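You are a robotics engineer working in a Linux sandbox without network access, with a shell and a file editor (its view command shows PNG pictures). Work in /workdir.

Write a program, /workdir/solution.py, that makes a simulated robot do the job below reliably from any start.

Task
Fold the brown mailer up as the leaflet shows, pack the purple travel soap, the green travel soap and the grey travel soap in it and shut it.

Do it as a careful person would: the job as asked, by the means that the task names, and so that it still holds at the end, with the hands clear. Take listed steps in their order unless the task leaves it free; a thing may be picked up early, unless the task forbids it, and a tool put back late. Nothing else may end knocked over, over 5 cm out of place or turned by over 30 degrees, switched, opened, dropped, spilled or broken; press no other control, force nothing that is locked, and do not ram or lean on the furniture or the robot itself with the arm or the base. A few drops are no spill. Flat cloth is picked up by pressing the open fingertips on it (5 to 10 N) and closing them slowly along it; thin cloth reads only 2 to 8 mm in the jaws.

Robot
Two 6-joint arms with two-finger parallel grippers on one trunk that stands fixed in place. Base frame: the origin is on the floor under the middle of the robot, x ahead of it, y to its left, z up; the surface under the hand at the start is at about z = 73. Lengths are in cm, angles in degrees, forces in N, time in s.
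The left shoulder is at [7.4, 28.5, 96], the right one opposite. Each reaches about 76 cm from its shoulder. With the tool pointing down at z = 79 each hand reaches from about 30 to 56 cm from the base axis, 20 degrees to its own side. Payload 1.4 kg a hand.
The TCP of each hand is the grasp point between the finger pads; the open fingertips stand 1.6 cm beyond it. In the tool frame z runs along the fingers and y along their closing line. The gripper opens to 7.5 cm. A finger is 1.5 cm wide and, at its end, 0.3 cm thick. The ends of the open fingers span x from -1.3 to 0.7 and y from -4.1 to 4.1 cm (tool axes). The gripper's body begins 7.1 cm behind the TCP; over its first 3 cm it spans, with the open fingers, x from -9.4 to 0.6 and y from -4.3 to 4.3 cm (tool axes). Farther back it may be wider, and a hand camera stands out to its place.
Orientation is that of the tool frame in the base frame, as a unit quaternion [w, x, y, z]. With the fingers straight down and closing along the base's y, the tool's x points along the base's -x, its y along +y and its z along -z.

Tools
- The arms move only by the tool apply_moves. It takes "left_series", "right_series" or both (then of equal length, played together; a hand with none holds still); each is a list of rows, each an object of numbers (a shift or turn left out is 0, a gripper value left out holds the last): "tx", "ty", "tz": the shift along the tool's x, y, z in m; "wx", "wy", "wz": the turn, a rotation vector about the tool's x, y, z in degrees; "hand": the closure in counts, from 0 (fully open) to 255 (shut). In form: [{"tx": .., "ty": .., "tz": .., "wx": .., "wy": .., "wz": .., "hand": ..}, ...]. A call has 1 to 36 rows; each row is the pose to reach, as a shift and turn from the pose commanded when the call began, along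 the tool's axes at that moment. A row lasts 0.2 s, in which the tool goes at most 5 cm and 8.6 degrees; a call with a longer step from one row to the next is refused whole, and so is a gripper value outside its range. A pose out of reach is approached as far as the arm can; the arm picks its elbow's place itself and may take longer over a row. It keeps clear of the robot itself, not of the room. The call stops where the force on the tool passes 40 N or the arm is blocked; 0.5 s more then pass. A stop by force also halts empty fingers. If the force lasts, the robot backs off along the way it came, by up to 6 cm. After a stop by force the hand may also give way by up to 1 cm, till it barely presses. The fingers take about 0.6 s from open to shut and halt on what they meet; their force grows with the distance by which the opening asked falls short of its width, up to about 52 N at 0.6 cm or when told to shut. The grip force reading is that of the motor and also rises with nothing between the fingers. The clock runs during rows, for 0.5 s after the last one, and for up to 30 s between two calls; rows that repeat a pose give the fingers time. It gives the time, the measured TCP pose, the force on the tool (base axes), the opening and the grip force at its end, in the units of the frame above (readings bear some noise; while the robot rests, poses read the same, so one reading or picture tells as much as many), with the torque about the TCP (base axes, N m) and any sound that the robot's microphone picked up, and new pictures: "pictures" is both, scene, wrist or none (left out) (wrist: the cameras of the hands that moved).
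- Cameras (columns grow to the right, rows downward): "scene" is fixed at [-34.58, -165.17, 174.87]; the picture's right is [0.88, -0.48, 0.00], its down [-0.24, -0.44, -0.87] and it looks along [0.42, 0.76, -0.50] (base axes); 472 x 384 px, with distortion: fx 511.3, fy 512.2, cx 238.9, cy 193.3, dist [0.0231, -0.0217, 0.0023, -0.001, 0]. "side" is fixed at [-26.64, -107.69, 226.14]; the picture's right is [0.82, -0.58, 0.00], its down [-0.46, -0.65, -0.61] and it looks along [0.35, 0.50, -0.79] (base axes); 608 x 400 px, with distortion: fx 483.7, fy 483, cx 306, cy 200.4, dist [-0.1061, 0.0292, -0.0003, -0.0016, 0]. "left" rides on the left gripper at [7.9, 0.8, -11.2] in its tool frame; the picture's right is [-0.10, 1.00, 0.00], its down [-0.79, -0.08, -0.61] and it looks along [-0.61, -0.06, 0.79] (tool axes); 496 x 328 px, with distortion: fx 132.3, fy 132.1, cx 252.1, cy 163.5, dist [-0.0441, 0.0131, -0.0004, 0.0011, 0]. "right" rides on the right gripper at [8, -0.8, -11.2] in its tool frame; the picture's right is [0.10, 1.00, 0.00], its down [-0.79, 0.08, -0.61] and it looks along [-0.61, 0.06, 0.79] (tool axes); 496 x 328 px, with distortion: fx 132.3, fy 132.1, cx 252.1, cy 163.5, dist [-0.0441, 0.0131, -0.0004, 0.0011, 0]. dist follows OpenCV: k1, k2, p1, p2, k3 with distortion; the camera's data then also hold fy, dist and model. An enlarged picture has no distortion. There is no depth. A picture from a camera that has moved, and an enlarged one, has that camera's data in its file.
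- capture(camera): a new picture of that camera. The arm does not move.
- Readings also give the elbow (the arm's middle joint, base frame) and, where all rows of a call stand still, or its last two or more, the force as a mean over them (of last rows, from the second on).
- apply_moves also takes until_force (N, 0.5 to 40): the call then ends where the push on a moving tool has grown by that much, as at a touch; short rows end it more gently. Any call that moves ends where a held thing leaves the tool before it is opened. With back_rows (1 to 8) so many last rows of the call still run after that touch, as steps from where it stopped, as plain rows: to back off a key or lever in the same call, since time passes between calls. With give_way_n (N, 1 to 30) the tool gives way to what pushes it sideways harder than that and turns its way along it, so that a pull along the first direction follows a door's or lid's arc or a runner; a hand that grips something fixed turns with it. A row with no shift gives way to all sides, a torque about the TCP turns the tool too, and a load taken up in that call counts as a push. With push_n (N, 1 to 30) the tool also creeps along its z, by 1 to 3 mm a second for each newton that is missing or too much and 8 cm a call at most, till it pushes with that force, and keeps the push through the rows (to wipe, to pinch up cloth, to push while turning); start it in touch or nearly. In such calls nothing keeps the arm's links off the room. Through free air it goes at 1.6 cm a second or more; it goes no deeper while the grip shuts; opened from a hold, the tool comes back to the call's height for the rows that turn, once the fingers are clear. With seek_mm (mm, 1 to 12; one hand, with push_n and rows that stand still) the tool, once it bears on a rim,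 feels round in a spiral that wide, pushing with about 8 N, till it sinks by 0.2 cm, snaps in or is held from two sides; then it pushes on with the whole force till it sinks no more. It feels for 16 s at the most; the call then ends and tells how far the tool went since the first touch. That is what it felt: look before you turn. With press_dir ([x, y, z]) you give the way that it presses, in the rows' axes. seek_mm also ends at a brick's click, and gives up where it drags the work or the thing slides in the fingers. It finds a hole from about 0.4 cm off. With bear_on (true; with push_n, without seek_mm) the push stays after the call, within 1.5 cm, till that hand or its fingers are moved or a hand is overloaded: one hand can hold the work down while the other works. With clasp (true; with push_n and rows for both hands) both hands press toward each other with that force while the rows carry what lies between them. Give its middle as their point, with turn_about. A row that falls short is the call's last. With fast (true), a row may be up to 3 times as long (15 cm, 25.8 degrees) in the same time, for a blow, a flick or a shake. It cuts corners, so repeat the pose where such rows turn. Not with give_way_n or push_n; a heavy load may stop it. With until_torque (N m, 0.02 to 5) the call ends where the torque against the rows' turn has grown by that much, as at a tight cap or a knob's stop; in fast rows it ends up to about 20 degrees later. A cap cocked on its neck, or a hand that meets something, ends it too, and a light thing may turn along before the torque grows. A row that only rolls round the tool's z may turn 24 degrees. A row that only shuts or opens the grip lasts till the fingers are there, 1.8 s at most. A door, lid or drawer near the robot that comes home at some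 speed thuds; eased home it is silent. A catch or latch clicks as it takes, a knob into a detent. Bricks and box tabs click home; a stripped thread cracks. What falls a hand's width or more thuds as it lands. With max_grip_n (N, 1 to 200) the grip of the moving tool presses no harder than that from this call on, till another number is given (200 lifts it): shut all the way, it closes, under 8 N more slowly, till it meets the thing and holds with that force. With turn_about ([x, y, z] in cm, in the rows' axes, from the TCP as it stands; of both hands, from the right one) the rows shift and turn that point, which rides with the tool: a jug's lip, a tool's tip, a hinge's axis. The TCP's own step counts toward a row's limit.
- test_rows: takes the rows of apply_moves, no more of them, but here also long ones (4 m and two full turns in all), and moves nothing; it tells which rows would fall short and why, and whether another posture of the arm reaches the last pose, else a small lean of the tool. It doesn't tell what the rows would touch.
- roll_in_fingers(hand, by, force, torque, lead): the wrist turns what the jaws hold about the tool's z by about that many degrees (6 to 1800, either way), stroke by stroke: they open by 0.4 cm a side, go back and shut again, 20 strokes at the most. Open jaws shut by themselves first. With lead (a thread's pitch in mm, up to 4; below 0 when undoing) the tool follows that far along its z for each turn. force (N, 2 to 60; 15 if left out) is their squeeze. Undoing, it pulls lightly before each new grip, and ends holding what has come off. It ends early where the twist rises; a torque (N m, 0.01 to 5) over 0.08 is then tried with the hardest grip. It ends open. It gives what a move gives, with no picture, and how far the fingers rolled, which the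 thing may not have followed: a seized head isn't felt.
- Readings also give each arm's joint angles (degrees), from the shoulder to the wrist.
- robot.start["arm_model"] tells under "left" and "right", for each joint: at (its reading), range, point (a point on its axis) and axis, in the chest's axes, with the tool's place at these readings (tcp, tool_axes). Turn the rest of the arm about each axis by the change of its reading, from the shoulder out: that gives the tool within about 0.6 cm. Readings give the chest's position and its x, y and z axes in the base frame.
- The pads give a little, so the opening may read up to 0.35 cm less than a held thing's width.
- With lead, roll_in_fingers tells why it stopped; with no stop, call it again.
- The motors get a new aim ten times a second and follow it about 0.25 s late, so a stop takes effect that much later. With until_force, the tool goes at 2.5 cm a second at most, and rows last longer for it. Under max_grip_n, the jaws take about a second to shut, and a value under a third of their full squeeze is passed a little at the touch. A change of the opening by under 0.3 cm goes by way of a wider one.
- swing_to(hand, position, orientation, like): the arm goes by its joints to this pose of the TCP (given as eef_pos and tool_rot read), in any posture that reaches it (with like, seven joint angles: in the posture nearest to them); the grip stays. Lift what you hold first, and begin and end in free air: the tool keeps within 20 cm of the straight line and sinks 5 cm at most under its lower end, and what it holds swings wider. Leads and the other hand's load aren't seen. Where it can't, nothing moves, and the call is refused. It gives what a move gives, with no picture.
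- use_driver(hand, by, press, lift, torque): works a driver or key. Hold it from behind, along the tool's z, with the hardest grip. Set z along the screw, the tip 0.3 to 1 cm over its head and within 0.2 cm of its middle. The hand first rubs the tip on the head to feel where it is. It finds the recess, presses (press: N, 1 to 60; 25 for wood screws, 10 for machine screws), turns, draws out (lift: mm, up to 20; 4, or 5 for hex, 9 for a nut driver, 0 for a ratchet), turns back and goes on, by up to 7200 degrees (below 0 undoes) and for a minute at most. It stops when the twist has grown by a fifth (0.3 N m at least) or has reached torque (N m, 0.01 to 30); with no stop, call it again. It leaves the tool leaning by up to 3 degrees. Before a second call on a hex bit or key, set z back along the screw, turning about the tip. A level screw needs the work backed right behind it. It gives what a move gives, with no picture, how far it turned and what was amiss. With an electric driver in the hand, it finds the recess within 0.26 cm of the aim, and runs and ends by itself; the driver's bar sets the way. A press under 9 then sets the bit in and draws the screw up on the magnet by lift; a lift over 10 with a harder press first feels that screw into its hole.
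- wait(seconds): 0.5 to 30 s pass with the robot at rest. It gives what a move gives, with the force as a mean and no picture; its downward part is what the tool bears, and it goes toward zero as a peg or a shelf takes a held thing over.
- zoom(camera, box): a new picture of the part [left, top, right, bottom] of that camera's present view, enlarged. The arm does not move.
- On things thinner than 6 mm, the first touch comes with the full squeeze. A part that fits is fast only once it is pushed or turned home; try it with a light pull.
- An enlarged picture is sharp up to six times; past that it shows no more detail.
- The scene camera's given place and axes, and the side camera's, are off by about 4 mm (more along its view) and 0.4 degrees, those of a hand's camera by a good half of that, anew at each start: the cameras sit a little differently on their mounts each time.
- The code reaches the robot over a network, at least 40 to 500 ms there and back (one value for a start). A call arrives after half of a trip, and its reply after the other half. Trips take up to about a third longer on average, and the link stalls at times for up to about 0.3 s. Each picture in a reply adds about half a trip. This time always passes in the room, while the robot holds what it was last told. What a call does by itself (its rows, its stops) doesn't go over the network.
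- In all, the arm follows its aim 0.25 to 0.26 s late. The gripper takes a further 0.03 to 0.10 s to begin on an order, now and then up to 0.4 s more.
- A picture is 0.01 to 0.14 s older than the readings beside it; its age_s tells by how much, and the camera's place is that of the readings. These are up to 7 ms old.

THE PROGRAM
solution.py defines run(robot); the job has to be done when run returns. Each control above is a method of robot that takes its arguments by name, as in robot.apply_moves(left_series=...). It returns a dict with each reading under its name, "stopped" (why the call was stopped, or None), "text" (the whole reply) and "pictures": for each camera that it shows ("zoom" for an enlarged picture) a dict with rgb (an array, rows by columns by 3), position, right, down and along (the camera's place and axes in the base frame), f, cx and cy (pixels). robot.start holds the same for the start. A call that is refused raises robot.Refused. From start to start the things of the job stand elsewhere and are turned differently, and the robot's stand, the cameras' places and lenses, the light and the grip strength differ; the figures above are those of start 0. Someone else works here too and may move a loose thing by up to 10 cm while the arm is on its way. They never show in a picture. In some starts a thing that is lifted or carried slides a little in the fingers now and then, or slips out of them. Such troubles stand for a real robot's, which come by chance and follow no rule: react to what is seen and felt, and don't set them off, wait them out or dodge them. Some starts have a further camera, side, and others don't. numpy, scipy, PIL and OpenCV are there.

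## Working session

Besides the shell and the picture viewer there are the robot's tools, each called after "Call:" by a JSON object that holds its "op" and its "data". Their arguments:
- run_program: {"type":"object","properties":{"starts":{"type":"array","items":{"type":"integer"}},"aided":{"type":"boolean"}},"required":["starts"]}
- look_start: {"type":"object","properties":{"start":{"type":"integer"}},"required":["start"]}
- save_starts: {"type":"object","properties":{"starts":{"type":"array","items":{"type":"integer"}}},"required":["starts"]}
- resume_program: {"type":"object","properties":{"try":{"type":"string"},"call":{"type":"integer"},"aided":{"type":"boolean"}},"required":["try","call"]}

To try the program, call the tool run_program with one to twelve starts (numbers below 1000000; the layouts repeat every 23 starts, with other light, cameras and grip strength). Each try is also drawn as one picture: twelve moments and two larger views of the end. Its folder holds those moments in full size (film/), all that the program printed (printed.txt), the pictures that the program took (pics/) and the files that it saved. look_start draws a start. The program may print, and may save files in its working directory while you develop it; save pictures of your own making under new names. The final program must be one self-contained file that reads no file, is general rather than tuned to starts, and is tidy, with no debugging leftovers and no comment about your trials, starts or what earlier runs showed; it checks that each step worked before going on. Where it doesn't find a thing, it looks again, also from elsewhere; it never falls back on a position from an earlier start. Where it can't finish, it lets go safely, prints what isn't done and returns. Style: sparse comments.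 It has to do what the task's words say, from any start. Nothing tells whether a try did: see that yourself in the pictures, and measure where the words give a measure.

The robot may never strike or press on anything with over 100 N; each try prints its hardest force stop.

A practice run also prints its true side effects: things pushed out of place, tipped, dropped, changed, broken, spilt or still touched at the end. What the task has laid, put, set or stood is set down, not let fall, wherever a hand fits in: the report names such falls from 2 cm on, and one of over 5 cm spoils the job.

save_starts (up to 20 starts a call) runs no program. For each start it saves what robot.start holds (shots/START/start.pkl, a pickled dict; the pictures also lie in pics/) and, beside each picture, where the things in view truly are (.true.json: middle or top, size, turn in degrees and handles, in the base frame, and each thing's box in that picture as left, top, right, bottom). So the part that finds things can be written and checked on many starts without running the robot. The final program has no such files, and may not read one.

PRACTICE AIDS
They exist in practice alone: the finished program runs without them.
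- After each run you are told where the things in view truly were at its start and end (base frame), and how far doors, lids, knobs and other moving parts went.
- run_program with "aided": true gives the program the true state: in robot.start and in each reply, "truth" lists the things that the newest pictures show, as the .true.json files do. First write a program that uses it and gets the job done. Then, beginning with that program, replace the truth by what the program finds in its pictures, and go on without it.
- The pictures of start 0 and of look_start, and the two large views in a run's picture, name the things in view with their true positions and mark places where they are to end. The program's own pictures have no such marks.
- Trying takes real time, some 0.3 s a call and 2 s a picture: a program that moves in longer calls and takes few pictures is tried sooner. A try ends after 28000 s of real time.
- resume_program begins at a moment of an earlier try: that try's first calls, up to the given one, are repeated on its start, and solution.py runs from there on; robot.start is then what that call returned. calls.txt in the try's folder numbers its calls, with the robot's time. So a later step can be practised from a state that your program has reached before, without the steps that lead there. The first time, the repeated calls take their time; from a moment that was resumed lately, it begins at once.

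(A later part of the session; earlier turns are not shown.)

Call:
{"op": "run_program", "data": {"starts": [100,101,102,103,104,105,106,107,108,109,110]}}

```text
start 100: the program ran to its end; ended at 911 s after 476 calls; force stops 0; side effects: none; picture: runs/108_start100/film.png
truly, at the start (base frame, cm): brown mailer middle [39.2, 22.5, 73.1], turned 149.0 degrees; travel soap middle [34.0, 54.7, 73.9], turned 35.0 degrees; brown mailer inside top [39.0, 22.1, 73.3], turned 149.0 degrees; travel soap middle [61.8, 48.5, 73.9], turned 179.0 degrees; travel soap middle [52.6, -21.4, 73.9], turned -73.0 degrees; brown mailer tuck flap middle [25.7, -0.3, 73.1], turned to -0.0 degrees (shut 90.0, open 0.0); brown mailer lid middle [30.0, 7.1, 73.1], turned to -0.0 degrees (shut 90.0, open 0.0); brown mailer left lid wing middle [40.3, 1.0, 73.1], turned to 0.0 degrees (shut 90.0, open 0.0); brown mailer right lid wing middle [19.8, 13.2, 73.1], turned to 0.0 degrees (shut 90.0, open 0.0); brown mailer back wall middle [34.6, 14.7, 73.1], turned to -0.0 degrees (shut 90.0, open 0.0); brown mailer right front ear middle [33.1, 36.5, 73.1], turned to -0.0 degrees (shut 90.0, open 0.0); brown mailer left back ear middle [45.3, 8.5, 73.1], turned to 0.0 degrees (shut 90.0, open 0.0); brown mailer right back ear middle [24.0, 21.2, 73.1], turned to 0.0 degrees (shut 90.0, open 0.0); brown mailer right wall top middle [23.7, 31.7, 73.1], turned to -0.0 degrees (shut 90.0, open 0.0); brown mailer right inner wall middle [20.4, 33.7, 73.1], turned to -0.0 degrees (shut 90.0, open 0.0); brown mailer right outer wall middle [27.2, 29.6, 73.1], turned to -0.0 degrees (shut 90.0, open 0.0)
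truly, at the end (base frame, cm): brown mailer middle [39.5, 0.6, 73.1], turned -92.0 degrees; travel soap middle [39.8, 0.5, 74.2], turned -93.0 degrees; brown mailer inside top [39.9, 0.6, 73.3], turned -92.0 degrees; travel soap middle [39.9, 0.4, 76.0], turned 88.0 degrees; travel soap middle [39.9, 0.7, 77.8], turned 88.0 degrees; brown mailer left wall top middle [39.9, 10.6, 80.5], turned to 87.5 degrees (shut 90.0, open 0.0); brown mailer right wall top middle [39.1, -9.4, 80.5], turned to 89.2 degrees (shut 90.0, open 0.0); brown mailer left front ear middle [36.9, 10.7, 76.7], turned to 89.5 degrees (shut 90.0, open 0.0); brown mailer left outer wall middle [39.9, 10.9, 76.8], turned to 89.6 degrees (shut 90.0, open 0.0); brown mailer left inner wall middle [39.9, 10.2, 76.9], turned to 91.9 degrees (shut 90.0, open 0.0); brown mailer left lid wing middle [40.1, 9.8, 77.5], turned to 89.2 degrees (shut 90.0, open 0.0); brown mailer right front ear middle [36.1, -9.3, 76.7], turned to 89.5 degrees (shut 90.0, open 0.0); brown mailer right outer wall middle [39.1, -9.8, 76.8], turned to 89.6 degrees (shut 90.0, open 0.0); brown mailer left back ear middle [42.8, 10.5, 76.6], turned to 89.5 degrees (shut 90.0, open 0.0); brown mailer right inner wall middle [39.1, -9.0, 76.9], turned to 90.2 degrees (shut 90.0, open 0.0); brown mailer right lid wing middle [39.4, -8.6, 77.5], turned to 90.3 degrees (shut 90.0, open 0.0)
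truly, parts that move: brown mailer tuck flap turns from 90 (shut) to 0 (open) degrees: -0 at the start, -4.6 to 126.3 on the way, 88.1 at the end; brown mailer lid turns from 90 (shut) to 0 (open) degrees: -0 at the start, -25.6 to 91.6 on the way, 91.5 at the end; brown mailer left lid wing turns from 90 (shut) to 0 (open) degrees: 0 at the start, -0.4 to 167.8 on the way, 89.2 at the end; brown mailer right lid wing turns from 90 (shut) to 0 (open) degrees: 0 at the start, 0 to 169.7 on the way, 90.3 at the end; brown mailer back wall turns from 90 (shut) to 0 (open) degrees: -0 at the start, -0.6 to 139.8 on the way, 91 at the end; brown mailer right front ear turns from 90 (shut) to 0 (open) degrees: -0 at the start, -14.5 to 153.8 on the way, 89.5 at the end; brown mailer left back ear turns from 90 (shut) to 0 (open) degrees: 0 at the start, -9.7 to 141.7 on the way, 89.5 at the end; brown mailer right back ear turns from 90 (shut) to 0 (open) degrees: 0 at the start, -9.7 to 132.4 on the way, 89.5 at the end
The mailer is folded, packed and shut.

start 101: the program ran to its end; ended at 925 s after 512 calls; force stops 0; side effects: none; picture: runs/108_start101/film.png
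truly, at the start (base frame, cm): brown mailer middle [40.8, -7.6, 73.1], turned -79.0 degrees; travel soap middle [39.0, 35.2, 73.9], turned 40.0 degrees; brown mailer inside top [41.2, -7.5, 73.3], turned -79.0 degrees; travel soap middle [69.3, 23.9, 73.9], turned 89.0 degrees; travel soap middle [38.2, -40.2, 73.9], turned -176.0 degrees; brown mailer left wall top middle [37.3, 10.1, 73.1], turned to 0.0 degrees (shut 90.0, open 0.0); brown mailer left inner wall middle [36.6, 13.9, 73.1], turned to 0.0 degrees (shut 90.0, open 0.0); brown mailer front wall middle [32.0, -9.3, 73.1], turned to -0.0 degrees (shut 90.0, open 0.0); brown mailer left outer wall middle [38.1, 6.2, 73.1], turned to -0.0 degrees (shut 90.0, open 0.0); brown mailer right front ear middle [34.5, -21.5, 73.1], turned to -0.0 degrees (shut 90.0, open 0.0); brown mailer left front ear middle [29.7, 2.9, 73.1], turned to -0.0 degrees (shut 90.0, open 0.0); brown mailer right outer wall middle [43.6, -21.3, 73.1], turned to -0.0 degrees (shut 90.0, open 0.0); brown mailer right wall top middle [44.4, -25.2, 73.1], turned to 0.0 degrees (shut 90.0, open 0.0); brown mailer left back ear middle [47.2, 6.3, 73.1], turned to 0.0 degrees (shut 90.0, open 0.0); brown mailer back wall middle [49.7, -5.8, 73.1], turned to -0.0 degrees (shut 90.0, open 0.0); brown mailer right back ear middle [52.0, -18.0, 73.1], turned to 0.0 degrees (shut 90.0, open 0.0)
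truly, at the end (base frame, cm): brown mailer middle [39.9, -0.1, 73.1], turned -92.0 degrees; travel soap middle [40.1, -0.1, 74.2], turned -92.0 degrees; brown mailer inside top [40.3, -0.1, 73.3], turned -92.0 degrees; travel soap middle [40.2, 0.1, 76.0], turned 88.0 degrees; travel soap middle [40.4, -0.1, 77.8], turned -92.0 degrees; brown mailer left wall top middle [40.3, 9.9, 80.4], turned to 90.5 degrees (shut 90.0, open 0.0); brown mailer right wall top middle [39.5, -10.1, 80.4], turned to 91.3 degrees (shut 90.0, open 0.0); brown mailer left front ear middle [37.2, 10.0, 76.7], turned to 89.5 degrees (shut 90.0, open 0.0); brown mailer left outer wall middle [40.3, 10.2, 76.8], turned to 89.6 degrees (shut 90.0, open 0.0); brown mailer left lid wing middle [40.5, 9.1, 77.5], turned to 89.2 degrees (shut 90.0, open 0.0); brown mailer left inner wall middle [40.2, 9.5, 76.9], turned to 88.9 degrees (shut 90.0, open 0.0); brown mailer right front ear middle [36.4, -10.0, 76.7], turned to 89.5 degrees (shut 90.0, open 0.0); brown mailer right outer wall middle [39.5, -10.5, 76.8], turned to 89.6 degrees (shut 90.0, open 0.0); brown mailer left back ear middle [43.2, 9.8, 76.6], turned to 89.5 degrees (shut 90.0, open 0.0); brown mailer right inner wall middle [39.5, -9.8, 76.8], turned to 88.1 degrees (shut 90.0, open 0.0); brown mailer right lid wing middle [39.7, -9.3, 77.5], turned to 89.6 degrees (shut 90.0, open 0.0)
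truly, parts that move: brown mailer left wall top turns from 90 (shut) to 0 (open) degrees: 0 at the start, 0 to 91.9 on the way, 90.5 at the end; brown mailer left inner wall turns from 90 (shut) to 0 (open) degrees: 0 at the start, -0.1 to 113 on the way, 88.9 at the end; brown mailer front wall turns from 90 (shut) to 0 (open) degrees: -0 at the start, -0.1 to 142.8 on the way, 89.2 at the end; brown mailer left outer wall turns from 90 (shut) to 0 (open) degrees: -0 at the start, -0.1 to 90.3 on the way, 89.6 at the end; brown mailer right front ear turns from 90 (shut) to 0 (open) degrees: -0 at the start, -17 to 151.8 on the way, 89.5 at the end; brown mailer left front ear turns from 90 (shut) to 0 (open) degrees: -0 at the start, -17 to 156.8 on the way, 89.5 at the end; brown mailer right outer wall turns from 90 (shut) to 0 (open) degrees: -0 at the start, -0 to 90.3 on the way, 89.6 at the end; brown mailer right wall top turns from 90 (shut) to 0 (open) degrees: 0 at the start, -0.1 to 99.2 on the way, 91.3 at the end
The mailer is folded, packed and shut.

start 102: the program ran to its end; ended at 978 s after 514 calls; force stops 0; side effects: none; picture: runs/108_start102/film.png
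truly, at the start (base frame, cm): brown mailer middle [42.0, 1.1, 73.1], turned -69.0 degrees; travel soap middle [35.5, 47.1, 73.9], turned 136.0 degrees; brown mailer inside top [42.3, 1.2, 73.3], turned -69.0 degrees; travel soap middle [58.5, 30.3, 73.9], turned -112.0 degrees; travel soap middle [62.6, -20.3, 73.9], turned 94.0 degrees; brown mailer left inner wall middle [34.0, 21.5, 73.1], turned to 0.0 degrees (shut 90.0, open 0.0); brown mailer left wall top middle [35.5, 17.8, 73.1], turned to 0.0 degrees (shut 90.0, open 0.0); brown mailer left outer wall middle [36.9, 14.1, 73.1], turned to -0.0 degrees (shut 90.0, open 0.0); brown mailer left front ear middle [29.2, 9.4, 73.1], turned to -0.0 degrees (shut 90.0, open 0.0); brown mailer left back ear middle [45.8, 15.8, 73.1], turned to 0.0 degrees (shut 90.0, open 0.0); brown mailer left lid wing middle [54.3, 18.6, 73.1], turned to 0.0 degrees (shut 90.0, open 0.0); brown mailer front wall middle [33.5, -2.2, 73.1], turned to -0.0 degrees (shut 90.0, open 0.0); brown mailer right inner wall middle [49.9, -19.4, 73.1], turned to 0.0 degrees (shut 90.0, open 0.0); brown mailer back wall middle [50.4, 4.3, 73.1], turned to -0.0 degrees (shut 90.0, open 0.0); brown mailer right front ear middle [38.1, -13.7, 73.1], turned to -0.0 degrees (shut 90.0, open 0.0); brown mailer right wall top middle [48.5, -15.7, 73.1], turned to 0.0 degrees (shut 90.0, open 0.0)
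truly, at the end (base frame, cm): brown mailer middle [39.4, 0.4, 73.1], turned -92.0 degrees; travel soap middle [39.7, 0.2, 74.2], turned 90.0 degrees; brown mailer inside top [39.8, 0.4, 73.3], turned -92.0 degrees; travel soap middle [39.7, -0.1, 76.0], turned 88.0 degrees; travel soap middle [39.5, 0.8, 77.8], turned -91.0 degrees; brown mailer left wall top middle [39.7, 10.4, 80.4], turned to 90.8 degrees (shut 90.0, open 0.0); brown mailer right wall top middle [39.0, -9.6, 80.4], turned to 90.9 degrees (shut 90.0, open 0.0); brown mailer left front ear middle [36.7, 10.5, 76.7], turned to 89.5 degrees (shut 90.0, open 0.0); brown mailer left outer wall middle [39.7, 10.7, 76.8], turned to 89.6 degrees (shut 90.0, open 0.0); brown mailer left inner wall middle [39.7, 10.0, 76.8], turned to 88.7 degrees (shut 90.0, open 0.0); brown mailer left lid wing middle [39.9, 9.5, 77.5], turned to 90.9 degrees (shut 90.0, open 0.0); brown mailer right front ear middle [36.0, -9.5, 76.7], turned to 89.5 degrees (shut 90.0, open 0.0); brown mailer right outer wall middle [39.0, -10.0, 76.8], turned to 89.6 degrees (shut 90.0, open 0.0); brown mailer left back ear middle [42.7, 10.3, 76.6], turned to 89.5 degrees (shut 90.0, open 0.0); brown mailer right inner wall middle [39.0, -9.2, 76.8], turned to 88.5 degrees (shut 90.0, open 0.0); brown mailer right lid wing middle [39.3, -8.8, 77.5], turned to 91.0 degrees (shut 90.0, open 0.0)
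truly, parts that move: brown mailer left inner wall turns from 90 (shut) to 0 (open) degrees: 0 at the start, -0.1 to 111.1 on the way, 88.7 at the end; brown mailer left wall top turns from 90 (shut) to 0 (open) degrees: 0 at the start, 0 to 92.4 on the way, 90.8 at the end; brown mailer left outer wall turns from 90 (shut) to 0 (open) degrees: -0 at the start, -0.3 to 90.3 on the way, 89.6 at the end; brown mailer left front ear turns from 90 (shut) to 0 (open) degrees: -0 at the start, -27.9 to 161 on the way, 89.5 at the end; brown mailer left back ear turns from 90 (shut) to 0 (open) degrees: 0 at the start, -10 to 149.4 on the way, 89.5 at the end; brown mailer left lid wing turns from 90 (shut) to 0 (open) degrees: 0 at the start, 0 to 169.3 on the way, 90.9 at the end; brown mailer front wall turns from 90 (shut) to 0 (open) degrees: -0 at the start, -0 to 146.7 on the way, 89.2 at the end; brown mailer right inner wall turns from 90 (shut) to 0 (open) degrees: 0 at the start, 0 to 110.8 on the way, 88.5 at the end
The mailer is folded, packed and shut.

start 103: the program ran to its end; ended at 135 s after 73 calls; force stops 0; side effects: none; picture: runs/108_start103/film.png
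truly, at the start (base frame, cm): brown mailer middle [36.6, -4.9, 73.1], turned -99.0 degrees; travel soap middle [27.0, 36.7, 73.9], turned -132.0 degrees; brown mailer inside top [37.0, -5.0, 73.3], turned -99.0 degrees; travel soap middle [49.3, 22.5, 73.9], turned -133.0 degrees; travel soap middle [40.0, -33.5, 73.9], turned -127.0 degrees; brown mailer right outer wall middle [34.5, -18.8, 73.1], turned to -0.0 degrees (shut 90.0, open 0.0); brown mailer left inner wall middle [40.0, 16.7, 73.1], turned to 0.0 degrees (shut 90.0, open 0.0); brown mailer left wall top middle [39.4, 12.8, 73.1], turned to 0.0 degrees (shut 90.0, open 0.0); brown mailer right wall top middle [33.9, -22.7, 73.1], turned to 0.0 degrees (shut 90.0, open 0.0); brown mailer right back ear middle [43.5, -18.6, 73.1], turned to 0.0 degrees (shut 90.0, open 0.0); brown mailer left outer wall middle [38.8, 8.9, 73.1], turned to -0.0 degrees (shut 90.0, open 0.0); brown mailer left front ear middle [29.7, 8.7, 73.1], turned to -0.0 degrees (shut 90.0, open 0.0); brown mailer right front ear middle [25.9, -15.8, 73.1], turned to -0.0 degrees (shut 90.0, open 0.0); brown mailer right inner wall middle [33.3, -26.6, 73.1], turned to 0.0 degrees (shut 90.0, open 0.0); brown mailer back wall middle [45.6, -6.3, 73.1], turned to -0.0 degrees (shut 90.0, open 0.0); brown mailer left back ear middle [47.3, 5.9, 73.1], turned to 0.0 degrees (shut 90.0, open 0.0)
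truly, at the end (base frame, cm): brown mailer middle [36.6, -4.9, 73.1], turned -99.0 degrees; travel soap middle [27.0, 36.7, 73.9], turned -132.0 degrees; brown mailer inside top [37.0, -5.0, 73.3], turned -99.0 degrees; travel soap middle [49.3, 22.5, 73.9], turned -133.0 degrees; travel soap middle [40.0, -33.5, 73.9], turned -127.0 degrees; brown mailer right inner wall middle [33.3, -26.6, 73.1], turned to 0.0 degrees (shut 90.0, open 0.0); brown mailer right wall top middle [33.9, -22.7, 73.1], turned to 0.0 degrees (shut 90.0, open 0.0); brown mailer right outer wall middle [34.5, -18.8, 73.1], turned to -0.0 degrees (shut 90.0, open 0.0); brown mailer right back ear middle [43.5, -18.6, 73.1], turned to 0.0 degrees (shut 90.0, open 0.0); brown mailer left inner wall middle [40.0, 16.7, 73.1], turned to 0.0 degrees (shut 90.0, open 0.0); brown mailer right front ear middle [25.9, -15.8, 73.1], turned to -0.0 degrees (shut 90.0, open 0.0); brown mailer left wall top middle [39.4, 12.8, 73.1], turned to 0.0 degrees (shut 90.0, open 0.0); brown mailer right lid wing middle [52.5, -19.4, 73.1], turned to 0.0 degrees (shut 90.0, open 0.0); brown mailer left front ear middle [29.7, 8.7, 73.1], turned to -0.0 degrees (shut 90.0, open 0.0); brown mailer left outer wall middle [38.8, 8.9, 73.1], turned to -0.0 degrees (shut 90.0, open 0.0); brown mailer back wall middle [45.6, -6.3, 73.1], turned to -0.0 degrees (shut 90.0, open 0.0)
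truly, parts that move: brown mailer right outer wall turns from 90 (shut) to 0 (open) degrees: -0 at the start, -0 to -0 on the way, -0 at the end; brown mailer left inner wall turns from 90 (shut) to 0 (open) degrees: 0 at the start, 0 to 0 on the way, 0 at the end; brown mailer left wall top turns from 90 (shut) to 0 (open) degrees: 0 at the start, 0 to 0 on the way, 0 at the end; brown mailer right wall top turns from 90 (shut) to 0 (open) degrees: 0 at the start, 0 to 0 on the way, 0 at the end; brown mailer right back ear turns from 90 (shut) to 0 (open) degrees: 0 at the start, 0 to 0 on the way, 0 at the end; brown mailer left outer wall turns from 90 (shut) to 0 (open) degrees: -0 at the start, -0 to -0 on the way, -0 at the end; brown mailer left front ear turns from 90 (shut) to 0 (open) degrees: -0 at the start, -0 to -0 on the way, -0 at the end; brown mailer right front ear turns from 90 (shut) to 0 (open) degrees: -0 at the start, -0 to -0 on the way, -0 at the end
survey: the mailer or one of the soaps was not found
survey: the mailer or one of the soaps was not found
survey: the mailer or one of the soaps was not found
survey: the mailer or one of the soaps was not found
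Not done: survey, lay out, start front, raise back, raise front, ears left, ears right, outer right, outer left, lock sides, pack soaps, fold wings, fold tuck, shut

start 104: the program ran to its end; ended at 873 s after 483 calls; force stops 1, the hardest at 40 N; side effects: none; picture: runs/108_start104/film.png
truly, at the start (base frame, cm): brown mailer middle [31.4, -3.3, 73.1], turned -85.0 degrees; travel soap middle [35.5, 29.4, 73.9], turned -77.0 degrees; brown mailer inside top [31.8, -3.3, 73.3], turned -85.0 degrees; travel soap middle [56.3, 36.0, 73.9], turned -108.0 degrees; travel soap middle [31.0, -41.8, 73.9], turned 31.0 degrees; brown mailer right outer wall middle [32.6, -17.3, 73.1], turned to -0.0 degrees (shut 90.0, open 0.0); brown mailer right wall top middle [32.9, -21.2, 73.1], turned to 0.0 degrees (shut 90.0, open 0.0); brown mailer right back ear middle [41.3, -14.9, 73.1], turned to 0.0 degrees (shut 90.0, open 0.0); brown mailer right inner wall middle [33.3, -25.1, 73.1], turned to 0.0 degrees (shut 90.0, open 0.0); brown mailer right front ear middle [23.6, -16.4, 73.1], turned to -0.0 degrees (shut 90.0, open 0.0); brown mailer right lid wing middle [50.2, -13.7, 73.1], turned to 0.0 degrees (shut 90.0, open 0.0); brown mailer back wall middle [40.4, -2.5, 73.1], turned to -0.0 degrees (shut 90.0, open 0.0); brown mailer front wall middle [22.4, -4.1, 73.1], turned to -0.0 degrees (shut 90.0, open 0.0); brown mailer lid middle [49.3, -1.8, 73.1], turned to -0.0 degrees (shut 90.0, open 0.0); brown mailer left back ear middle [39.2, 9.8, 73.1], turned to 0.0 degrees (shut 90.0, open 0.0); brown mailer tuck flap middle [57.8, -1.1, 73.1], turned to -0.0 degrees (shut 90.0, open 0.0)
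truly, at the end (base frame, cm): brown mailer middle [40.0, 0.3, 73.1], turned -91.0 degrees; travel soap middle [40.3, 0.6, 74.2], turned 89.0 degrees; brown mailer inside top [40.4, 0.3, 73.3], turned -91.0 degrees; travel soap middle [40.5, 0.5, 76.0], turned 89.0 degrees; travel soap middle [40.9, 0.4, 77.8], turned 88.0 degrees; brown mailer left wall top middle [40.2, 10.3, 80.5], turned to 89.9 degrees (shut 90.0, open 0.0); brown mailer right wall top middle [39.9, -9.7, 80.4], turned to 92.0 degrees (shut 90.0, open 0.0); brown mailer left front ear middle [37.2, 10.4, 76.7], turned to 89.5 degrees (shut 90.0, open 0.0); brown mailer left outer wall middle [40.2, 10.7, 76.8], turned to 89.6 degrees (shut 90.0, open 0.0); brown mailer right front ear middle [36.8, -9.6, 76.7], turned to 89.5 degrees (shut 90.0, open 0.0); brown mailer left lid wing middle [40.4, 9.5, 77.5], turned to 89.2 degrees (shut 90.0, open 0.0); brown mailer left inner wall middle [40.2, 10.0, 76.9], turned to 89.5 degrees (shut 90.0, open 0.0); brown mailer right outer wall middle [39.9, -10.0, 76.8], turned to 89.6 degrees (shut 90.0, open 0.0); brown mailer right lid wing middle [40.1, -8.9, 77.5], turned to 89.2 degrees (shut 90.0, open 0.0); brown mailer right inner wall middle [39.9, -9.3, 76.8], turned to 87.5 degrees (shut 90.0, open 0.0); brown mailer left back ear middle [43.2, 10.3, 76.6], turned to 89.5 degrees (shut 90.0, open 0.0)
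truly, parts that move: brown mailer right outer wall turns from 90 (shut) to 0 (open) degrees: -0 at the start, -0 to 90.3 on the way, 89.6 at the end; brown mailer right wall top turns from 90 (shut) to 0 (open) degrees: 0 at the start, 0 to 99.4 on the way, 92 at the end; brown mailer right back ear turns from 90 (shut) to 0 (open) degrees: 0 at the start, -13.3 to 147.1 on the way, 89.5 at the end; brown mailer right inner wall turns from 90 (shut) to 0 (open) degrees: 0 at the start, 0 to 106.3 on the way, 87.5 at the end; brown mailer right front ear turns from 90 (shut) to 0 (open) degrees: -0 at the start, -17.2 to 151.3 on the way, 89.5 at the end; brown mailer right lid wing turns from 90 (shut) to 0 (open) degrees: 0 at the start, 0 to 166.6 on the way, 89.2 at the end; brown mailer back wall turns from 90 (shut) to 0 (open) degrees: -0 at the start, -0.5 to 141.6 on the way, 90.9 at the end; brown mailer front wall turns from 90 (shut) to 0 (open) degrees: -0 at the start, -0 to 142.8 on the way, 89.2 at the end
The mailer is folded, packed and shut.

start 105: the program ran to its end; ended at 860 s after 495 calls; force stops 0; side effects: none; picture: runs/108_start105/film.png
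truly, at the start (base frame, cm): brown mailer middle [43.6, -9.1, 73.1], turned -125.0 degrees; travel soap middle [34.0, 43.9, 73.9], turned 54.0 degrees; brown mailer inside top [44.0, -9.3, 73.3], turned -125.0 degrees; travel soap middle [55.8, 27.7, 73.9], turned 133.0 degrees; travel soap middle [32.0, -37.5, 73.9], turned -107.0 degrees; brown mailer left front ear middle [43.5, 6.1, 73.2], turned to 0.0 degrees (shut 90.0, open 0.0); brown mailer right inner wall middle [31.0, -27.0, 73.1], turned to 0.0 degrees (shut 90.0, open 0.0); brown mailer front wall middle [36.3, -3.9, 73.1], turned to -0.0 degrees (shut 90.0, open 0.0); brown mailer left wall top middle [54.0, 5.6, 73.2], turned to 0.0 degrees (shut 90.0, open 0.0); brown mailer left outer wall middle [51.7, 2.3, 73.2], turned to 0.0 degrees (shut 90.0, open 0.0); brown mailer left inner wall middle [56.2, 8.8, 73.2], turned to 0.0 degrees (shut 90.0, open 0.0); brown mailer right wall top middle [33.3, -23.8, 73.1], turned to 0.0 degrees (shut 90.0, open 0.0); brown mailer right outer wall middle [35.6, -20.6, 73.1], turned to 0.0 degrees (shut 90.0, open 0.0); brown mailer right back ear middle [43.8, -24.4, 73.1], turned to 0.0 degrees (shut 90.0, open 0.0); brown mailer right lid wing middle [51.4, -29.1, 73.1], turned to 0.0 degrees (shut 90.0, open 0.0); brown mailer left back ear middle [58.1, -4.1, 73.1], turned to 0.0 degrees (shut 90.0, open 0.0)
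truly, at the end (base frame, cm): brown mailer middle [41.2, 1.1, 73.1], turned -90.0 degrees; travel soap middle [41.6, 0.9, 74.2], turned -90.0 degrees; brown mailer inside top [41.6, 1.1, 73.3], turned -90.0 degrees; travel soap middle [41.7, 0.7, 76.0], turned 91.0 degrees; travel soap middle [42.0, 0.8, 77.8], turned 90.0 degrees; brown mailer left wall top middle [41.3, 11.1, 80.5], turned to 89.8 degrees (shut 90.0, open 0.0); brown mailer right wall top middle [41.1, -9.0, 80.4], turned to 91.3 degrees (shut 90.0, open 0.0); brown mailer left front ear middle [38.2, 11.1, 76.7], turned to 89.5 degrees (shut 90.0, open 0.0); brown mailer left outer wall middle [41.3, 11.4, 76.8], turned to 89.6 degrees (shut 90.0, open 0.0); brown mailer left inner wall middle [41.3, 10.7, 76.9], turned to 89.6 degrees (shut 90.0, open 0.0); brown mailer left lid wing middle [41.5, 10.3, 77.5], turned to 89.2 degrees (shut 90.0, open 0.0); brown mailer right front ear middle [38.1, -8.9, 76.7], turned to 89.5 degrees (shut 90.0, open 0.0); brown mailer right outer wall middle [41.1, -9.3, 76.8], turned to 89.6 degrees (shut 90.0, open 0.0); brown mailer left back ear middle [44.2, 11.1, 76.6], turned to 89.5 degrees (shut 90.0, open 0.0); brown mailer right lid wing middle [41.4, -8.2, 77.5], turned to 89.3 degrees (shut 90.0, open 0.0); brown mailer right back ear middle [44.1, -9.0, 76.6], turned to 89.5 degrees (shut 90.0, open 0.0)
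truly, parts that move: brown mailer left front ear turns from 90 (shut) to 0 (open) degrees: 0 at the start, -14.3 to 163.7 on the way, 89.5 at the end; brown mailer right inner wall turns from 90 (shut) to 0 (open) degrees: 0 at the start, 0 to 107.6 on the way, 88.1 at the end; brown mailer front wall turns from 90 (shut) to 0 (open) degrees: -0 at the start, -0 to 142 on the way, 89.2 at the end; brown mailer left wall top turns from 90 (shut) to 0 (open) degrees: 0 at the start, 0 to 91.4 on the way, 89.8 at the end; brown mailer left outer wall turns from 90 (shut) to 0 (open) degrees: 0 at the start, 0 to 90.3 on the way, 89.6 at the end; brown mailer left inner wall turns from 90 (shut) to 0 (open) degrees: 0 at the start, -0.1 to 111.6 on the way, 89.6 at the end; brown mailer right wall top turns from 90 (shut) to 0 (open) degrees: 0 at the start, -0.1 to 99.4 on the way, 91.3 at the end; brown mailer right outer wall turns from 90 (shut) to 0 (open) degrees: 0 at the start, 0 to 90.3 on the way, 89.6 at the end
The mailer is folded, packed and shut.

start 106: the program ran to its end; ended at 1012 s after 497 calls; force stops 0; side effects: none; picture: runs/108_start106/film.png
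truly, at the start (base frame, cm): brown mailer middle [46.9, -2.9, 73.1], turned -85.0 degrees; travel soap middle [42.4, 25.9, 73.9], turned 11.0 degrees; brown mailer inside top [47.3, -2.8, 73.3], turned -85.0 degrees; travel soap middle [54.5, 37.3, 73.9], turned 102.0 degrees; travel soap middle [49.8, -45.8, 73.9], turned -98.0 degrees; brown mailer left front ear middle [36.9, 8.7, 73.1], turned to -0.0 degrees (shut 90.0, open 0.0); brown mailer left inner wall middle [44.9, 18.9, 73.1], turned to 0.0 degrees (shut 90.0, open 0.0); brown mailer left wall top middle [45.2, 15.0, 73.1], turned to 0.0 degrees (shut 90.0, open 0.0); brown mailer left outer wall middle [45.6, 11.1, 73.1], turned to -0.0 degrees (shut 90.0, open 0.0); brown mailer left back ear middle [54.6, 10.3, 73.1], turned to 0.0 degrees (shut 90.0, open 0.0); brown mailer front wall middle [37.9, -3.7, 73.1], turned to -0.0 degrees (shut 90.0, open 0.0); brown mailer back wall middle [55.9, -2.1, 73.1], turned to -0.0 degrees (shut 90.0, open 0.0); brown mailer left lid wing middle [63.6, 10.6, 73.1], turned to 0.0 degrees (shut 90.0, open 0.0); brown mailer right front ear middle [39.1, -16.0, 73.1], turned to -0.0 degrees (shut 90.0, open 0.0); brown mailer lid middle [64.7, -1.3, 73.1], turned to -0.0 degrees (shut 90.0, open 0.0); brown mailer right inner wall middle [48.8, -24.7, 73.1], turned to 0.0 degrees (shut 90.0, open 0.0)
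truly, at the end (base frame, cm): brown mailer middle [39.7, 0.7, 73.1], turned -92.0 degrees; travel soap middle [40.0, 0.2, 76.0], turned -92.0 degrees; brown mailer inside top [40.1, 0.6, 73.3], turned -92.0 degrees; travel soap middle [40.0, 0.6, 74.2], turned -92.0 degrees; travel soap middle [40.0, 1.0, 77.8], turned 89.0 degrees; brown mailer left wall top middle [40.0, 10.7, 80.5], turned to 89.6 degrees (shut 90.0, open 0.0); brown mailer right wall top middle [39.4, -9.4, 80.4], turned to 92.5 degrees (shut 90.0, open 0.0); brown mailer left front ear middle [36.9, 10.7, 76.7], turned to 89.5 degrees (shut 90.0, open 0.0); brown mailer left outer wall middle [40.0, 11.0, 76.8], turned to 89.6 degrees (shut 90.0, open 0.0); brown mailer left lid wing middle [40.2, 9.9, 77.5], turned to 89.2 degrees (shut 90.0, open 0.0); brown mailer left inner wall middle [40.0, 10.3, 76.9], turned to 89.9 degrees (shut 90.0, open 0.0); brown mailer right front ear middle [36.4, -9.3, 76.7], turned to 89.5 degrees (shut 90.0, open 0.0); brown mailer right outer wall middle [39.4, -9.7, 76.8], turned to 89.6 degrees (shut 90.0, open 0.0); brown mailer left back ear middle [42.9, 10.6, 76.6], turned to 89.5 degrees (shut 90.0, open 0.0); brown mailer right inner wall middle [39.4, -9.0, 76.8], turned to 86.9 degrees (shut 90.0, open 0.0); brown mailer right lid wing middle [39.7, -8.5, 77.5], turned to 91.8 degrees (shut 90.0, open 0.0)
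truly, parts that move: brown mailer left front ear turns from 90 (shut) to 0 (open) degrees: -0 at the start, -13.1 to 157.1 on the way, 89.5 at the end; brown mailer left inner wall turns from 90 (shut) to 0 (open) degrees: 0 at the start, -0.1 to 114.4 on the way, 89.9 at the end; brown mailer left wall top turns from 90 (shut) to 0 (open) degrees: 0 at the start, 0 to 91.2 on the way, 89.6 at the end; brown mailer left outer wall turns from 90 (shut) to 0 (open) degrees: -0 at the start, -0.1 to 90.3 on the way, 89.6 at the end; brown mailer left back ear turns from 90 (shut) to 0 (open) degrees: 0 at the start, -13.1 to 146.5 on the way, 89.5 at the end; brown mailer front wall turns from 90 (shut) to 0 (open) degrees: -0 at the start, -0 to 141.4 on the way, 89.2 at the end; brown mailer back wall turns from 90 (shut) to 0 (open) degrees: -0 at the start, -0.5 to 141.5 on the way, 91 at the end; brown mailer left lid wing turns from 90 (shut) to 0 (open) degrees: 0 at the start, -2.9 to 170.6 on the way, 89.2 at the end
The mailer is folded, packed and shut.

start 107: the program ran to its end; ended at 974 s after 519 calls; force stops 0; side effects: none; picture: runs/108_start107/film.png
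truly, at the start (base frame, cm): brown mailer middle [46.5, 14.8, 73.1], turned -125.0 degrees; travel soap middle [34.0, 35.4, 73.9], turned 109.0 degrees; brown mailer inside top [46.8, 14.5, 73.3], turned -125.0 degrees; travel soap middle [52.8, 43.6, 73.9], turned 165.0 degrees; travel soap middle [57.6, -22.9, 73.9], turned -29.0 degrees; brown mailer right inner wall middle [33.8, -3.1, 73.1], turned to 0.0 degrees (shut 90.0, open 0.0); brown mailer right wall top middle [36.1, 0.1, 73.1], turned to 0.0 degrees (shut 90.0, open 0.0); brown mailer right outer wall middle [38.4, 3.3, 73.1], turned to -0.0 degrees (shut 90.0, open 0.0); brown mailer right front ear middle [32.0, 9.8, 73.1], turned to -0.0 degrees (shut 90.0, open 0.0); brown mailer right back ear middle [46.6, -0.5, 73.1], turned to 0.0 degrees (shut 90.0, open 0.0); brown mailer front wall middle [39.1, 20.0, 73.1], turned to -0.0 degrees (shut 90.0, open 0.0); brown mailer left front ear middle [46.3, 30.0, 73.1], turned to -0.0 degrees (shut 90.0, open 0.0); brown mailer right lid wing middle [54.2, -5.3, 73.1], turned to 0.0 degrees (shut 90.0, open 0.0); brown mailer back wall middle [53.9, 9.5, 73.1], turned to -0.0 degrees (shut 90.0, open 0.0); brown mailer left outer wall middle [54.5, 26.2, 73.1], turned to -0.0 degrees (shut 90.0, open 0.0); brown mailer left wall top middle [56.8, 29.5, 73.1], turned to 0.0 degrees (shut 90.0, open 0.0)
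truly, at the end (base frame, cm): brown mailer middle [40.2, 0.2, 73.1], turned -92.0 degrees; travel soap middle [40.8, 0.2, 74.2], turned -91.0 degrees; brown mailer inside top [40.6, 0.2, 73.3], turned -92.0 degrees; travel soap middle [40.6, -0.2, 76.0], turned 89.0 degrees; travel soap middle [40.6, 0.6, 77.8], turned 87.0 degrees; brown mailer left wall top middle [40.5, 10.2, 80.5], turned to 90.1 degrees (shut 90.0, open 0.0); brown mailer right wall top middle [39.9, -9.8, 80.4], turned to 92.0 degrees (shut 90.0, open 0.0); brown mailer left front ear middle [37.5, 10.3, 76.7], turned to 89.5 degrees (shut 90.0, open 0.0); brown mailer left outer wall middle [40.6, 10.6, 76.8], turned to 89.6 degrees (shut 90.0, open 0.0); brown mailer right front ear middle [36.9, -9.7, 76.7], turned to 89.5 degrees (shut 90.0, open 0.0); brown mailer right outer wall middle [39.9, -10.1, 76.8], turned to 89.6 degrees (shut 90.0, open 0.0); brown mailer left inner wall middle [40.5, 9.9, 76.9], turned to 89.4 degrees (shut 90.0, open 0.0); brown mailer left lid wing middle [40.8, 9.5, 77.5], turned to 89.2 degrees (shut 90.0, open 0.0); brown mailer right inner wall middle [39.9, -9.4, 76.8], turned to 87.4 degrees (shut 90.0, open 0.0); brown mailer right lid wing middle [40.2, -8.9, 77.5], turned to 91.4 degrees (shut 90.0, open 0.0); brown mailer left back ear middle [43.5, 10.1, 76.6], turned to 89.5 degrees (shut 90.0, open 0.0)
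truly, parts that move: brown mailer right inner wall turns from 90 (shut) to 0 (open) degrees: 0 at the start, -0.1 to 106 on the way, 87.4 at the end; brown mailer right wall top turns from 90 (shut) to 0 (open) degrees: 0 at the start, -0.1 to 99.1 on the way, 92 at the end; brown mailer right outer wall turns from 90 (shut) to 0 (open) degrees: -0 at the start, -0 to 90.3 on the way, 89.6 at the end; brown mailer right front ear turns from 90 (shut) to 0 (open) degrees: -0 at the start, -6.1 to 158.9 on the way, 89.5 at the end; brown mailer right back ear turns from 90 (shut) to 0 (open) degrees: 0 at the start, -11.7 to 145.1 on the way, 89.5 at the end; brown mailer front wall turns from 90 (shut) to 0 (open) degrees: -0 at the start, -0 to 138.1 on the way, 89.2 at the end; brown mailer left front ear turns from 90 (shut) to 0 (open) degrees: -0 at the start, -6.1 to 159.9 on the way, 89.5 at the end; brown mailer right lid wing turns from 90 (shut) to 0 (open) degrees: 0 at the start, 0 to 169.8 on the way, 91.4 at the end
The mailer is folded, packed and shut.

start 108: the program ran to its end; ended at 1004 s after 495 calls; force stops 0; side effects: none; picture: runs/108_start108/film.png
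truly, at the start (base frame, cm): brown mailer middle [28.3, -3.9, 73.1], turned -77.0 degrees; travel soap middle [41.2, 24.3, 73.9], turned -98.0 degrees; brown mailer inside top [28.7, -3.8, 73.3], turned -77.0 degrees; travel soap middle [50.9, 33.5, 73.9], turned -101.0 degrees; travel soap middle [34.3, -48.4, 73.9], turned -105.0 degrees; brown mailer left back ear middle [34.1, 10.2, 73.1], turned to 0.0 degrees (shut 90.0, open 0.0); brown mailer left wall top middle [24.1, 13.6, 73.1], turned to 0.0 degrees (shut 90.0, open 0.0); brown mailer left outer wall middle [25.0, 9.7, 73.1], turned to -0.0 degrees (shut 90.0, open 0.0); brown mailer left inner wall middle [23.2, 17.4, 73.1], turned to 0.0 degrees (shut 90.0, open 0.0); brown mailer left lid wing middle [42.9, 11.8, 73.1], turned to 0.0 degrees (shut 90.0, open 0.0); brown mailer right outer wall middle [31.5, -17.6, 73.1], turned to -0.0 degrees (shut 90.0, open 0.0); brown mailer right wall top middle [32.4, -21.4, 73.1], turned to 0.0 degrees (shut 90.0, open 0.0); brown mailer right front ear middle [22.5, -18.1, 73.1], turned to -0.0 degrees (shut 90.0, open 0.0); brown mailer left front ear middle [16.7, 6.1, 73.1], turned to -0.0 degrees (shut 90.0, open 0.0); brown mailer right inner wall middle [33.3, -25.3, 73.1], turned to 0.0 degrees (shut 90.0, open 0.0); brown mailer back wall middle [37.1, -1.8, 73.1], turned to -0.0 degrees (shut 90.0, open 0.0)
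truly, at the end (base frame, cm): brown mailer middle [39.5, 0.5, 73.1], turned -94.0 degrees; travel soap middle [40.2, 0.4, 74.2], turned 86.0 degrees; brown mailer inside top [39.9, 0.5, 73.3], turned -94.0 degrees; travel soap middle [40.2, 0.5, 76.0], turned 87.0 degrees; travel soap middle [40.0, -0.1, 77.8], turned 85.0 degrees; brown mailer left wall top middle [40.2, 10.5, 80.5], turned to 89.8 degrees (shut 90.0, open 0.0); brown mailer left front ear middle [37.2, 10.7, 76.7], turned to 89.5 degrees (shut 90.0, open 0.0); brown mailer left outer wall middle [40.2, 10.8, 76.8], turned to 89.6 degrees (shut 90.0, open 0.0); brown mailer right wall top middle [38.8, -9.5, 80.4], turned to 91.1 degrees (shut 90.0, open 0.0); brown mailer left inner wall middle [40.2, 10.1, 76.9], turned to 89.6 degrees (shut 90.0, open 0.0); brown mailer left lid wing middle [40.4, 9.4, 77.5], turned to 96.0 degrees (shut 90.0, open 0.0); brown mailer left back ear middle [43.1, 10.3, 76.6], turned to 89.5 degrees (shut 90.0, open 0.0); brown mailer right front ear middle [35.8, -9.3, 76.7], turned to 89.5 degrees (shut 90.0, open 0.0); brown mailer right outer wall middle [38.8, -9.8, 76.8], turned to 89.6 degrees (shut 90.0, open 0.0); brown mailer right inner wall middle [38.8, -9.1, 76.8], turned to 88.3 degrees (shut 90.0, open 0.0); brown mailer right lid wing middle [39.1, -8.5, 77.5], turned to 93.8 degrees (shut 90.0, open 0.0)
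truly, parts that move: brown mailer left back ear turns from 90 (shut) to 0 (open) degrees: 0 at the start, -14.1 to 141.4 on the way, 89.5 at the end; brown mailer left wall top turns from 90 (shut) to 0 (open) degrees: 0 at the start, 0 to 91.8 on the way, 89.8 at the end; brown mailer left outer wall turns from 90 (shut) to 0 (open) degrees: -0 at the start, -0.1 to 90.3 on the way, 89.6 at the end; brown mailer left inner wall turns from 90 (shut) to 0 (open) degrees: 0 at the start, -0.3 to 112.5 on the way, 89.6 at the end; brown mailer left lid wing turns from 90 (shut) to 0 (open) degrees: 0 at the start, -3.1 to 169.5 on the way, 96 at the end; brown mailer right outer wall turns from 90 (shut) to 0 (open) degrees: -0 at the start, -0 to 90.3 on the way, 89.6 at the end; brown mailer right wall top turns from 90 (shut) to 0 (open) degrees: 0 at the start, 0 to 99.2 on the way, 91.1 at the end; brown mailer right front ear turns from 90 (shut) to 0 (open) degrees: -0 at the start, -14.2 to 161.5 on the way, 89.5 at the end
The mailer is folded, packed and shut.

start 109: the program ran to its end; ended at 963 s after 552 calls; force stops 0; side effects: none; picture: runs/108_start109/film.png
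truly, at the start (base frame, cm): brown mailer middle [47.9, 0.3, 73.1], turned -143.0 degrees; travel soap middle [33.1, 22.8, 73.9], turned 75.0 degrees; brown mailer inside top [48.2, 0.0, 73.3], turned -143.0 degrees; travel soap middle [54.8, 52.7, 73.9], turned 72.0 degrees; travel soap middle [31.3, -34.9, 73.9], turned -179.0 degrees; brown mailer right inner wall middle [30.4, -12.8, 73.1], turned to 0.0 degrees (shut 90.0, open 0.0); brown mailer right wall top middle [33.6, -10.5, 73.1], turned to 0.0 degrees (shut 90.0, open 0.0); brown mailer right front ear middle [32.7, 0.0, 73.1], turned to -0.0 degrees (shut 90.0, open 0.0); brown mailer right outer wall middle [36.8, -8.1, 73.1], turned to -0.0 degrees (shut 90.0, open 0.0); brown mailer right back ear middle [43.4, -14.2, 73.1], turned to 0.0 degrees (shut 90.0, open 0.0); brown mailer front wall middle [42.5, 7.5, 73.1], turned to -0.0 degrees (shut 90.0, open 0.0); brown mailer left front ear middle [52.5, 14.9, 73.1], turned to -0.0 degrees (shut 90.0, open 0.0); brown mailer back wall middle [53.4, -6.9, 73.1], turned to -0.0 degrees (shut 90.0, open 0.0); brown mailer right lid wing middle [49.2, -21.1, 73.1], turned to 0.0 degrees (shut 90.0, open 0.0); brown mailer lid middle [58.7, -14.0, 73.1], turned to -0.0 degrees (shut 90.0, open 0.0); brown mailer left outer wall middle [59.1, 8.7, 73.1], turned to -0.0 degrees (shut 90.0, open 0.0)
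truly, at the end (base frame, cm): brown mailer middle [39.7, 0.4, 73.1], turned -92.0 degrees; travel soap middle [40.1, 0.4, 74.2], turned -92.0 degrees; brown mailer inside top [40.1, 0.4, 73.3], turned -92.0 degrees; travel soap middle [40.1, 0.5, 76.0], turned -91.0 degrees; travel soap middle [40.1, 0.5, 77.8], turned -91.0 degrees; brown mailer left wall top middle [39.9, 10.5, 80.5], turned to 86.2 degrees (shut 90.0, open 0.0); brown mailer right wall top middle [39.4, -9.6, 80.5], turned to 88.1 degrees (shut 90.0, open 0.0); brown mailer left front ear middle [36.9, 10.5, 76.7], turned to 89.5 degrees (shut 90.0, open 0.0); brown mailer left outer wall middle [39.9, 10.8, 76.8], turned to 89.6 degrees (shut 90.0, open 0.0); brown mailer left inner wall middle [39.9, 10.1, 76.9], turned to 93.2 degrees (shut 90.0, open 0.0); brown mailer left lid wing middle [40.1, 9.6, 77.5], turned to 90.3 degrees (shut 90.0, open 0.0); brown mailer right front ear middle [36.4, -9.5, 76.7], turned to 89.5 degrees (shut 90.0, open 0.0); brown mailer right outer wall middle [39.4, -9.9, 76.8], turned to 89.6 degrees (shut 90.0, open 0.0); brown mailer left back ear middle [42.9, 10.4, 76.6], turned to 89.5 degrees (shut 90.0, open 0.0); brown mailer right inner wall middle [39.4, -9.2, 76.9], turned to 91.3 degrees (shut 90.0, open 0.0); brown mailer right lid wing middle [39.6, -8.7, 77.5], turned to 92.1 degrees (shut 90.0, open 0.0)
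truly, parts that move: brown mailer right inner wall turns from 90 (shut) to 0 (open) degrees: 0 at the start, -0.1 to 110.6 on the way, 91.3 at the end; brown mailer right wall top turns from 90 (shut) to 0 (open) degrees: 0 at the start, -0.1 to 90.2 on the way, 88.1 at the end; brown mailer right front ear turns from 90 (shut) to 0 (open) degrees: -0 at the start, -19.3 to 156.8 on the way, 89.5 at the end; brown mailer right outer wall turns from 90 (shut) to 0 (open) degrees: -0 at the start, -0 to 90.3 on the way, 89.6 at the end; brown mailer right back ear turns from 90 (shut) to 0 (open) degrees: 0 at the start, -10.4 to 145.8 on the way, 89.5 at the end; brown mailer front wall turns from 90 (shut) to 0 (open) degrees: -0 at the start, -0 to 143.6 on the way, 89.2 at the end; brown mailer left front ear turns from 90 (shut) to 0 (open) degrees: -0 at the start, -19.3 to 153.7 on the way, 89.5 at the end; brown mailer back wall turns from 90 (shut) to 0 (open) degrees: -0 at the start, -0.5 to 140.2 on the way, 91 at the end
The mailer is folded, packed and shut.

start 110: the program ran to its end; ended at 1020 s after 529 calls; force stops 0; side effects: none; picture: runs/108_start110/film.png
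truly, at the start (base frame, cm): brown mailer middle [50.0, 2.0, 73.1], turned 107.0 degrees; travel soap middle [45.3, 42.8, 73.9], turned 87.0 degrees; brown mailer inside top [49.6, 1.8, 73.3], turned 107.0 degrees; travel soap middle [60.7, 40.2, 73.9], turned -22.0 degrees; travel soap middle [53.9, -37.7, 73.9], turned 40.0 degrees; brown mailer lid middle [32.9, -3.3, 73.1], turned to -0.0 degrees (shut 90.0, open 0.0); brown mailer left lid wing middle [36.4, -14.7, 73.1], turned to 0.0 degrees (shut 90.0, open 0.0); brown mailer tuck flap middle [24.7, -5.8, 73.1], turned to -0.0 degrees (shut 90.0, open 0.0); brown mailer back wall middle [41.4, -0.7, 73.1], turned to -0.0 degrees (shut 90.0, open 0.0); brown mailer left back ear middle [45.2, -12.5, 73.1], turned to 0.0 degrees (shut 90.0, open 0.0); brown mailer right lid wing middle [29.4, 8.1, 73.1], turned to 0.0 degrees (shut 90.0, open 0.0); brown mailer right back ear middle [37.9, 11.2, 73.1], turned to 0.0 degrees (shut 90.0, open 0.0); brown mailer left outer wall middle [54.1, -11.4, 73.1], turned to -0.0 degrees (shut 90.0, open 0.0); brown mailer left wall top middle [55.3, -15.2, 73.1], turned to 0.0 degrees (shut 90.0, open 0.0); brown mailer left inner wall middle [56.5, -19.0, 73.1], turned to 0.0 degrees (shut 90.0, open 0.0); brown mailer right outer wall middle [45.9, 15.3, 73.1], turned to -0.0 degrees (shut 90.0, open 0.0)
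truly, at the end (base frame, cm): brown mailer middle [39.0, 1.3, 73.1], turned -90.0 degrees; travel soap middle [39.0, 1.1, 74.2], turned -90.0 degrees; brown mailer inside top [39.4, 1.3, 73.3], turned -90.0 degrees; travel soap middle [39.0, 1.1, 76.0], turned -90.0 degrees; travel soap middle [39.2, 1.7, 77.8], turned 90.0 degrees; brown mailer left wall top middle [39.1, 11.3, 80.4], turned to 91.1 degrees (shut 90.0, open 0.0); brown mailer right wall top middle [39.0, -8.7, 80.4], turned to 92.1 degrees (shut 90.0, open 0.0); brown mailer left front ear middle [36.0, 11.3, 76.7], turned to 89.5 degrees (shut 90.0, open 0.0); brown mailer left outer wall middle [39.1, 11.7, 76.8], turned to 89.6 degrees (shut 90.0, open 0.0); brown mailer right front ear middle [35.9, -8.7, 76.7], turned to 89.5 degrees (shut 90.0, open 0.0); brown mailer right outer wall middle [39.0, -9.0, 76.8], turned to 89.6 degrees (shut 90.0, open 0.0); brown mailer left lid wing middle [39.3, 10.5, 77.6], turned to 89.5 degrees (shut 90.0, open 0.0); brown mailer left inner wall middle [39.1, 11.0, 76.8], turned to 88.4 degrees (shut 90.0, open 0.0); brown mailer right lid wing middle [39.2, -7.9, 77.6], turned to 90.5 degrees (shut 90.0, open 0.0); brown mailer right inner wall middle [39.0, -8.3, 76.8], turned to 87.4 degrees (shut 90.0, open 0.0); brown mailer left back ear middle [42.0, 11.3, 76.6], turned to 89.5 degrees (shut 90.0, open 0.0)
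truly, parts that move: brown mailer lid turns from 90 (shut) to 0 (open) degrees: -0 at the start, -16.7 to 91.6 on the way, 90.8 at the end; brown mailer left lid wing turns from 90 (shut) to 0 (open) degrees: 0 at the start, -3.7 to 164.6 on the way, 89.5 at the end; brown mailer tuck flap turns from 90 (shut) to 0 (open) degrees: -0 at the start, -4.8 to 129 on the way, 88.8 at the end; brown mailer back wall turns from 90 (shut) to 0 (open) degrees: -0 at the start, -0.5 to 138.2 on the way, 90.9 at the end; brown mailer left back ear turns from 90 (shut) to 0 (open) degrees: 0 at the start, -6.2 to 140.5 on the way, 89.5 at the end; brown mailer right lid wing turns from 90 (shut) to 0 (open) degrees: 0 at the start, -0.1 to 168.4 on the way, 90.5 at the end; brown mailer right back ear turns from 90 (shut) to 0 (open) degrees: 0 at the start, -6.2 to 147 on the way, 89.5 at the end; brown mailer left outer wall turns from 90 (shut) to 0 (open) degrees: -0 at the start, -0.1 to 90.3 on the way, 89.6 at the end
lay out: the mailer does not look as it should
The mailer is folded, packed and shut.
```

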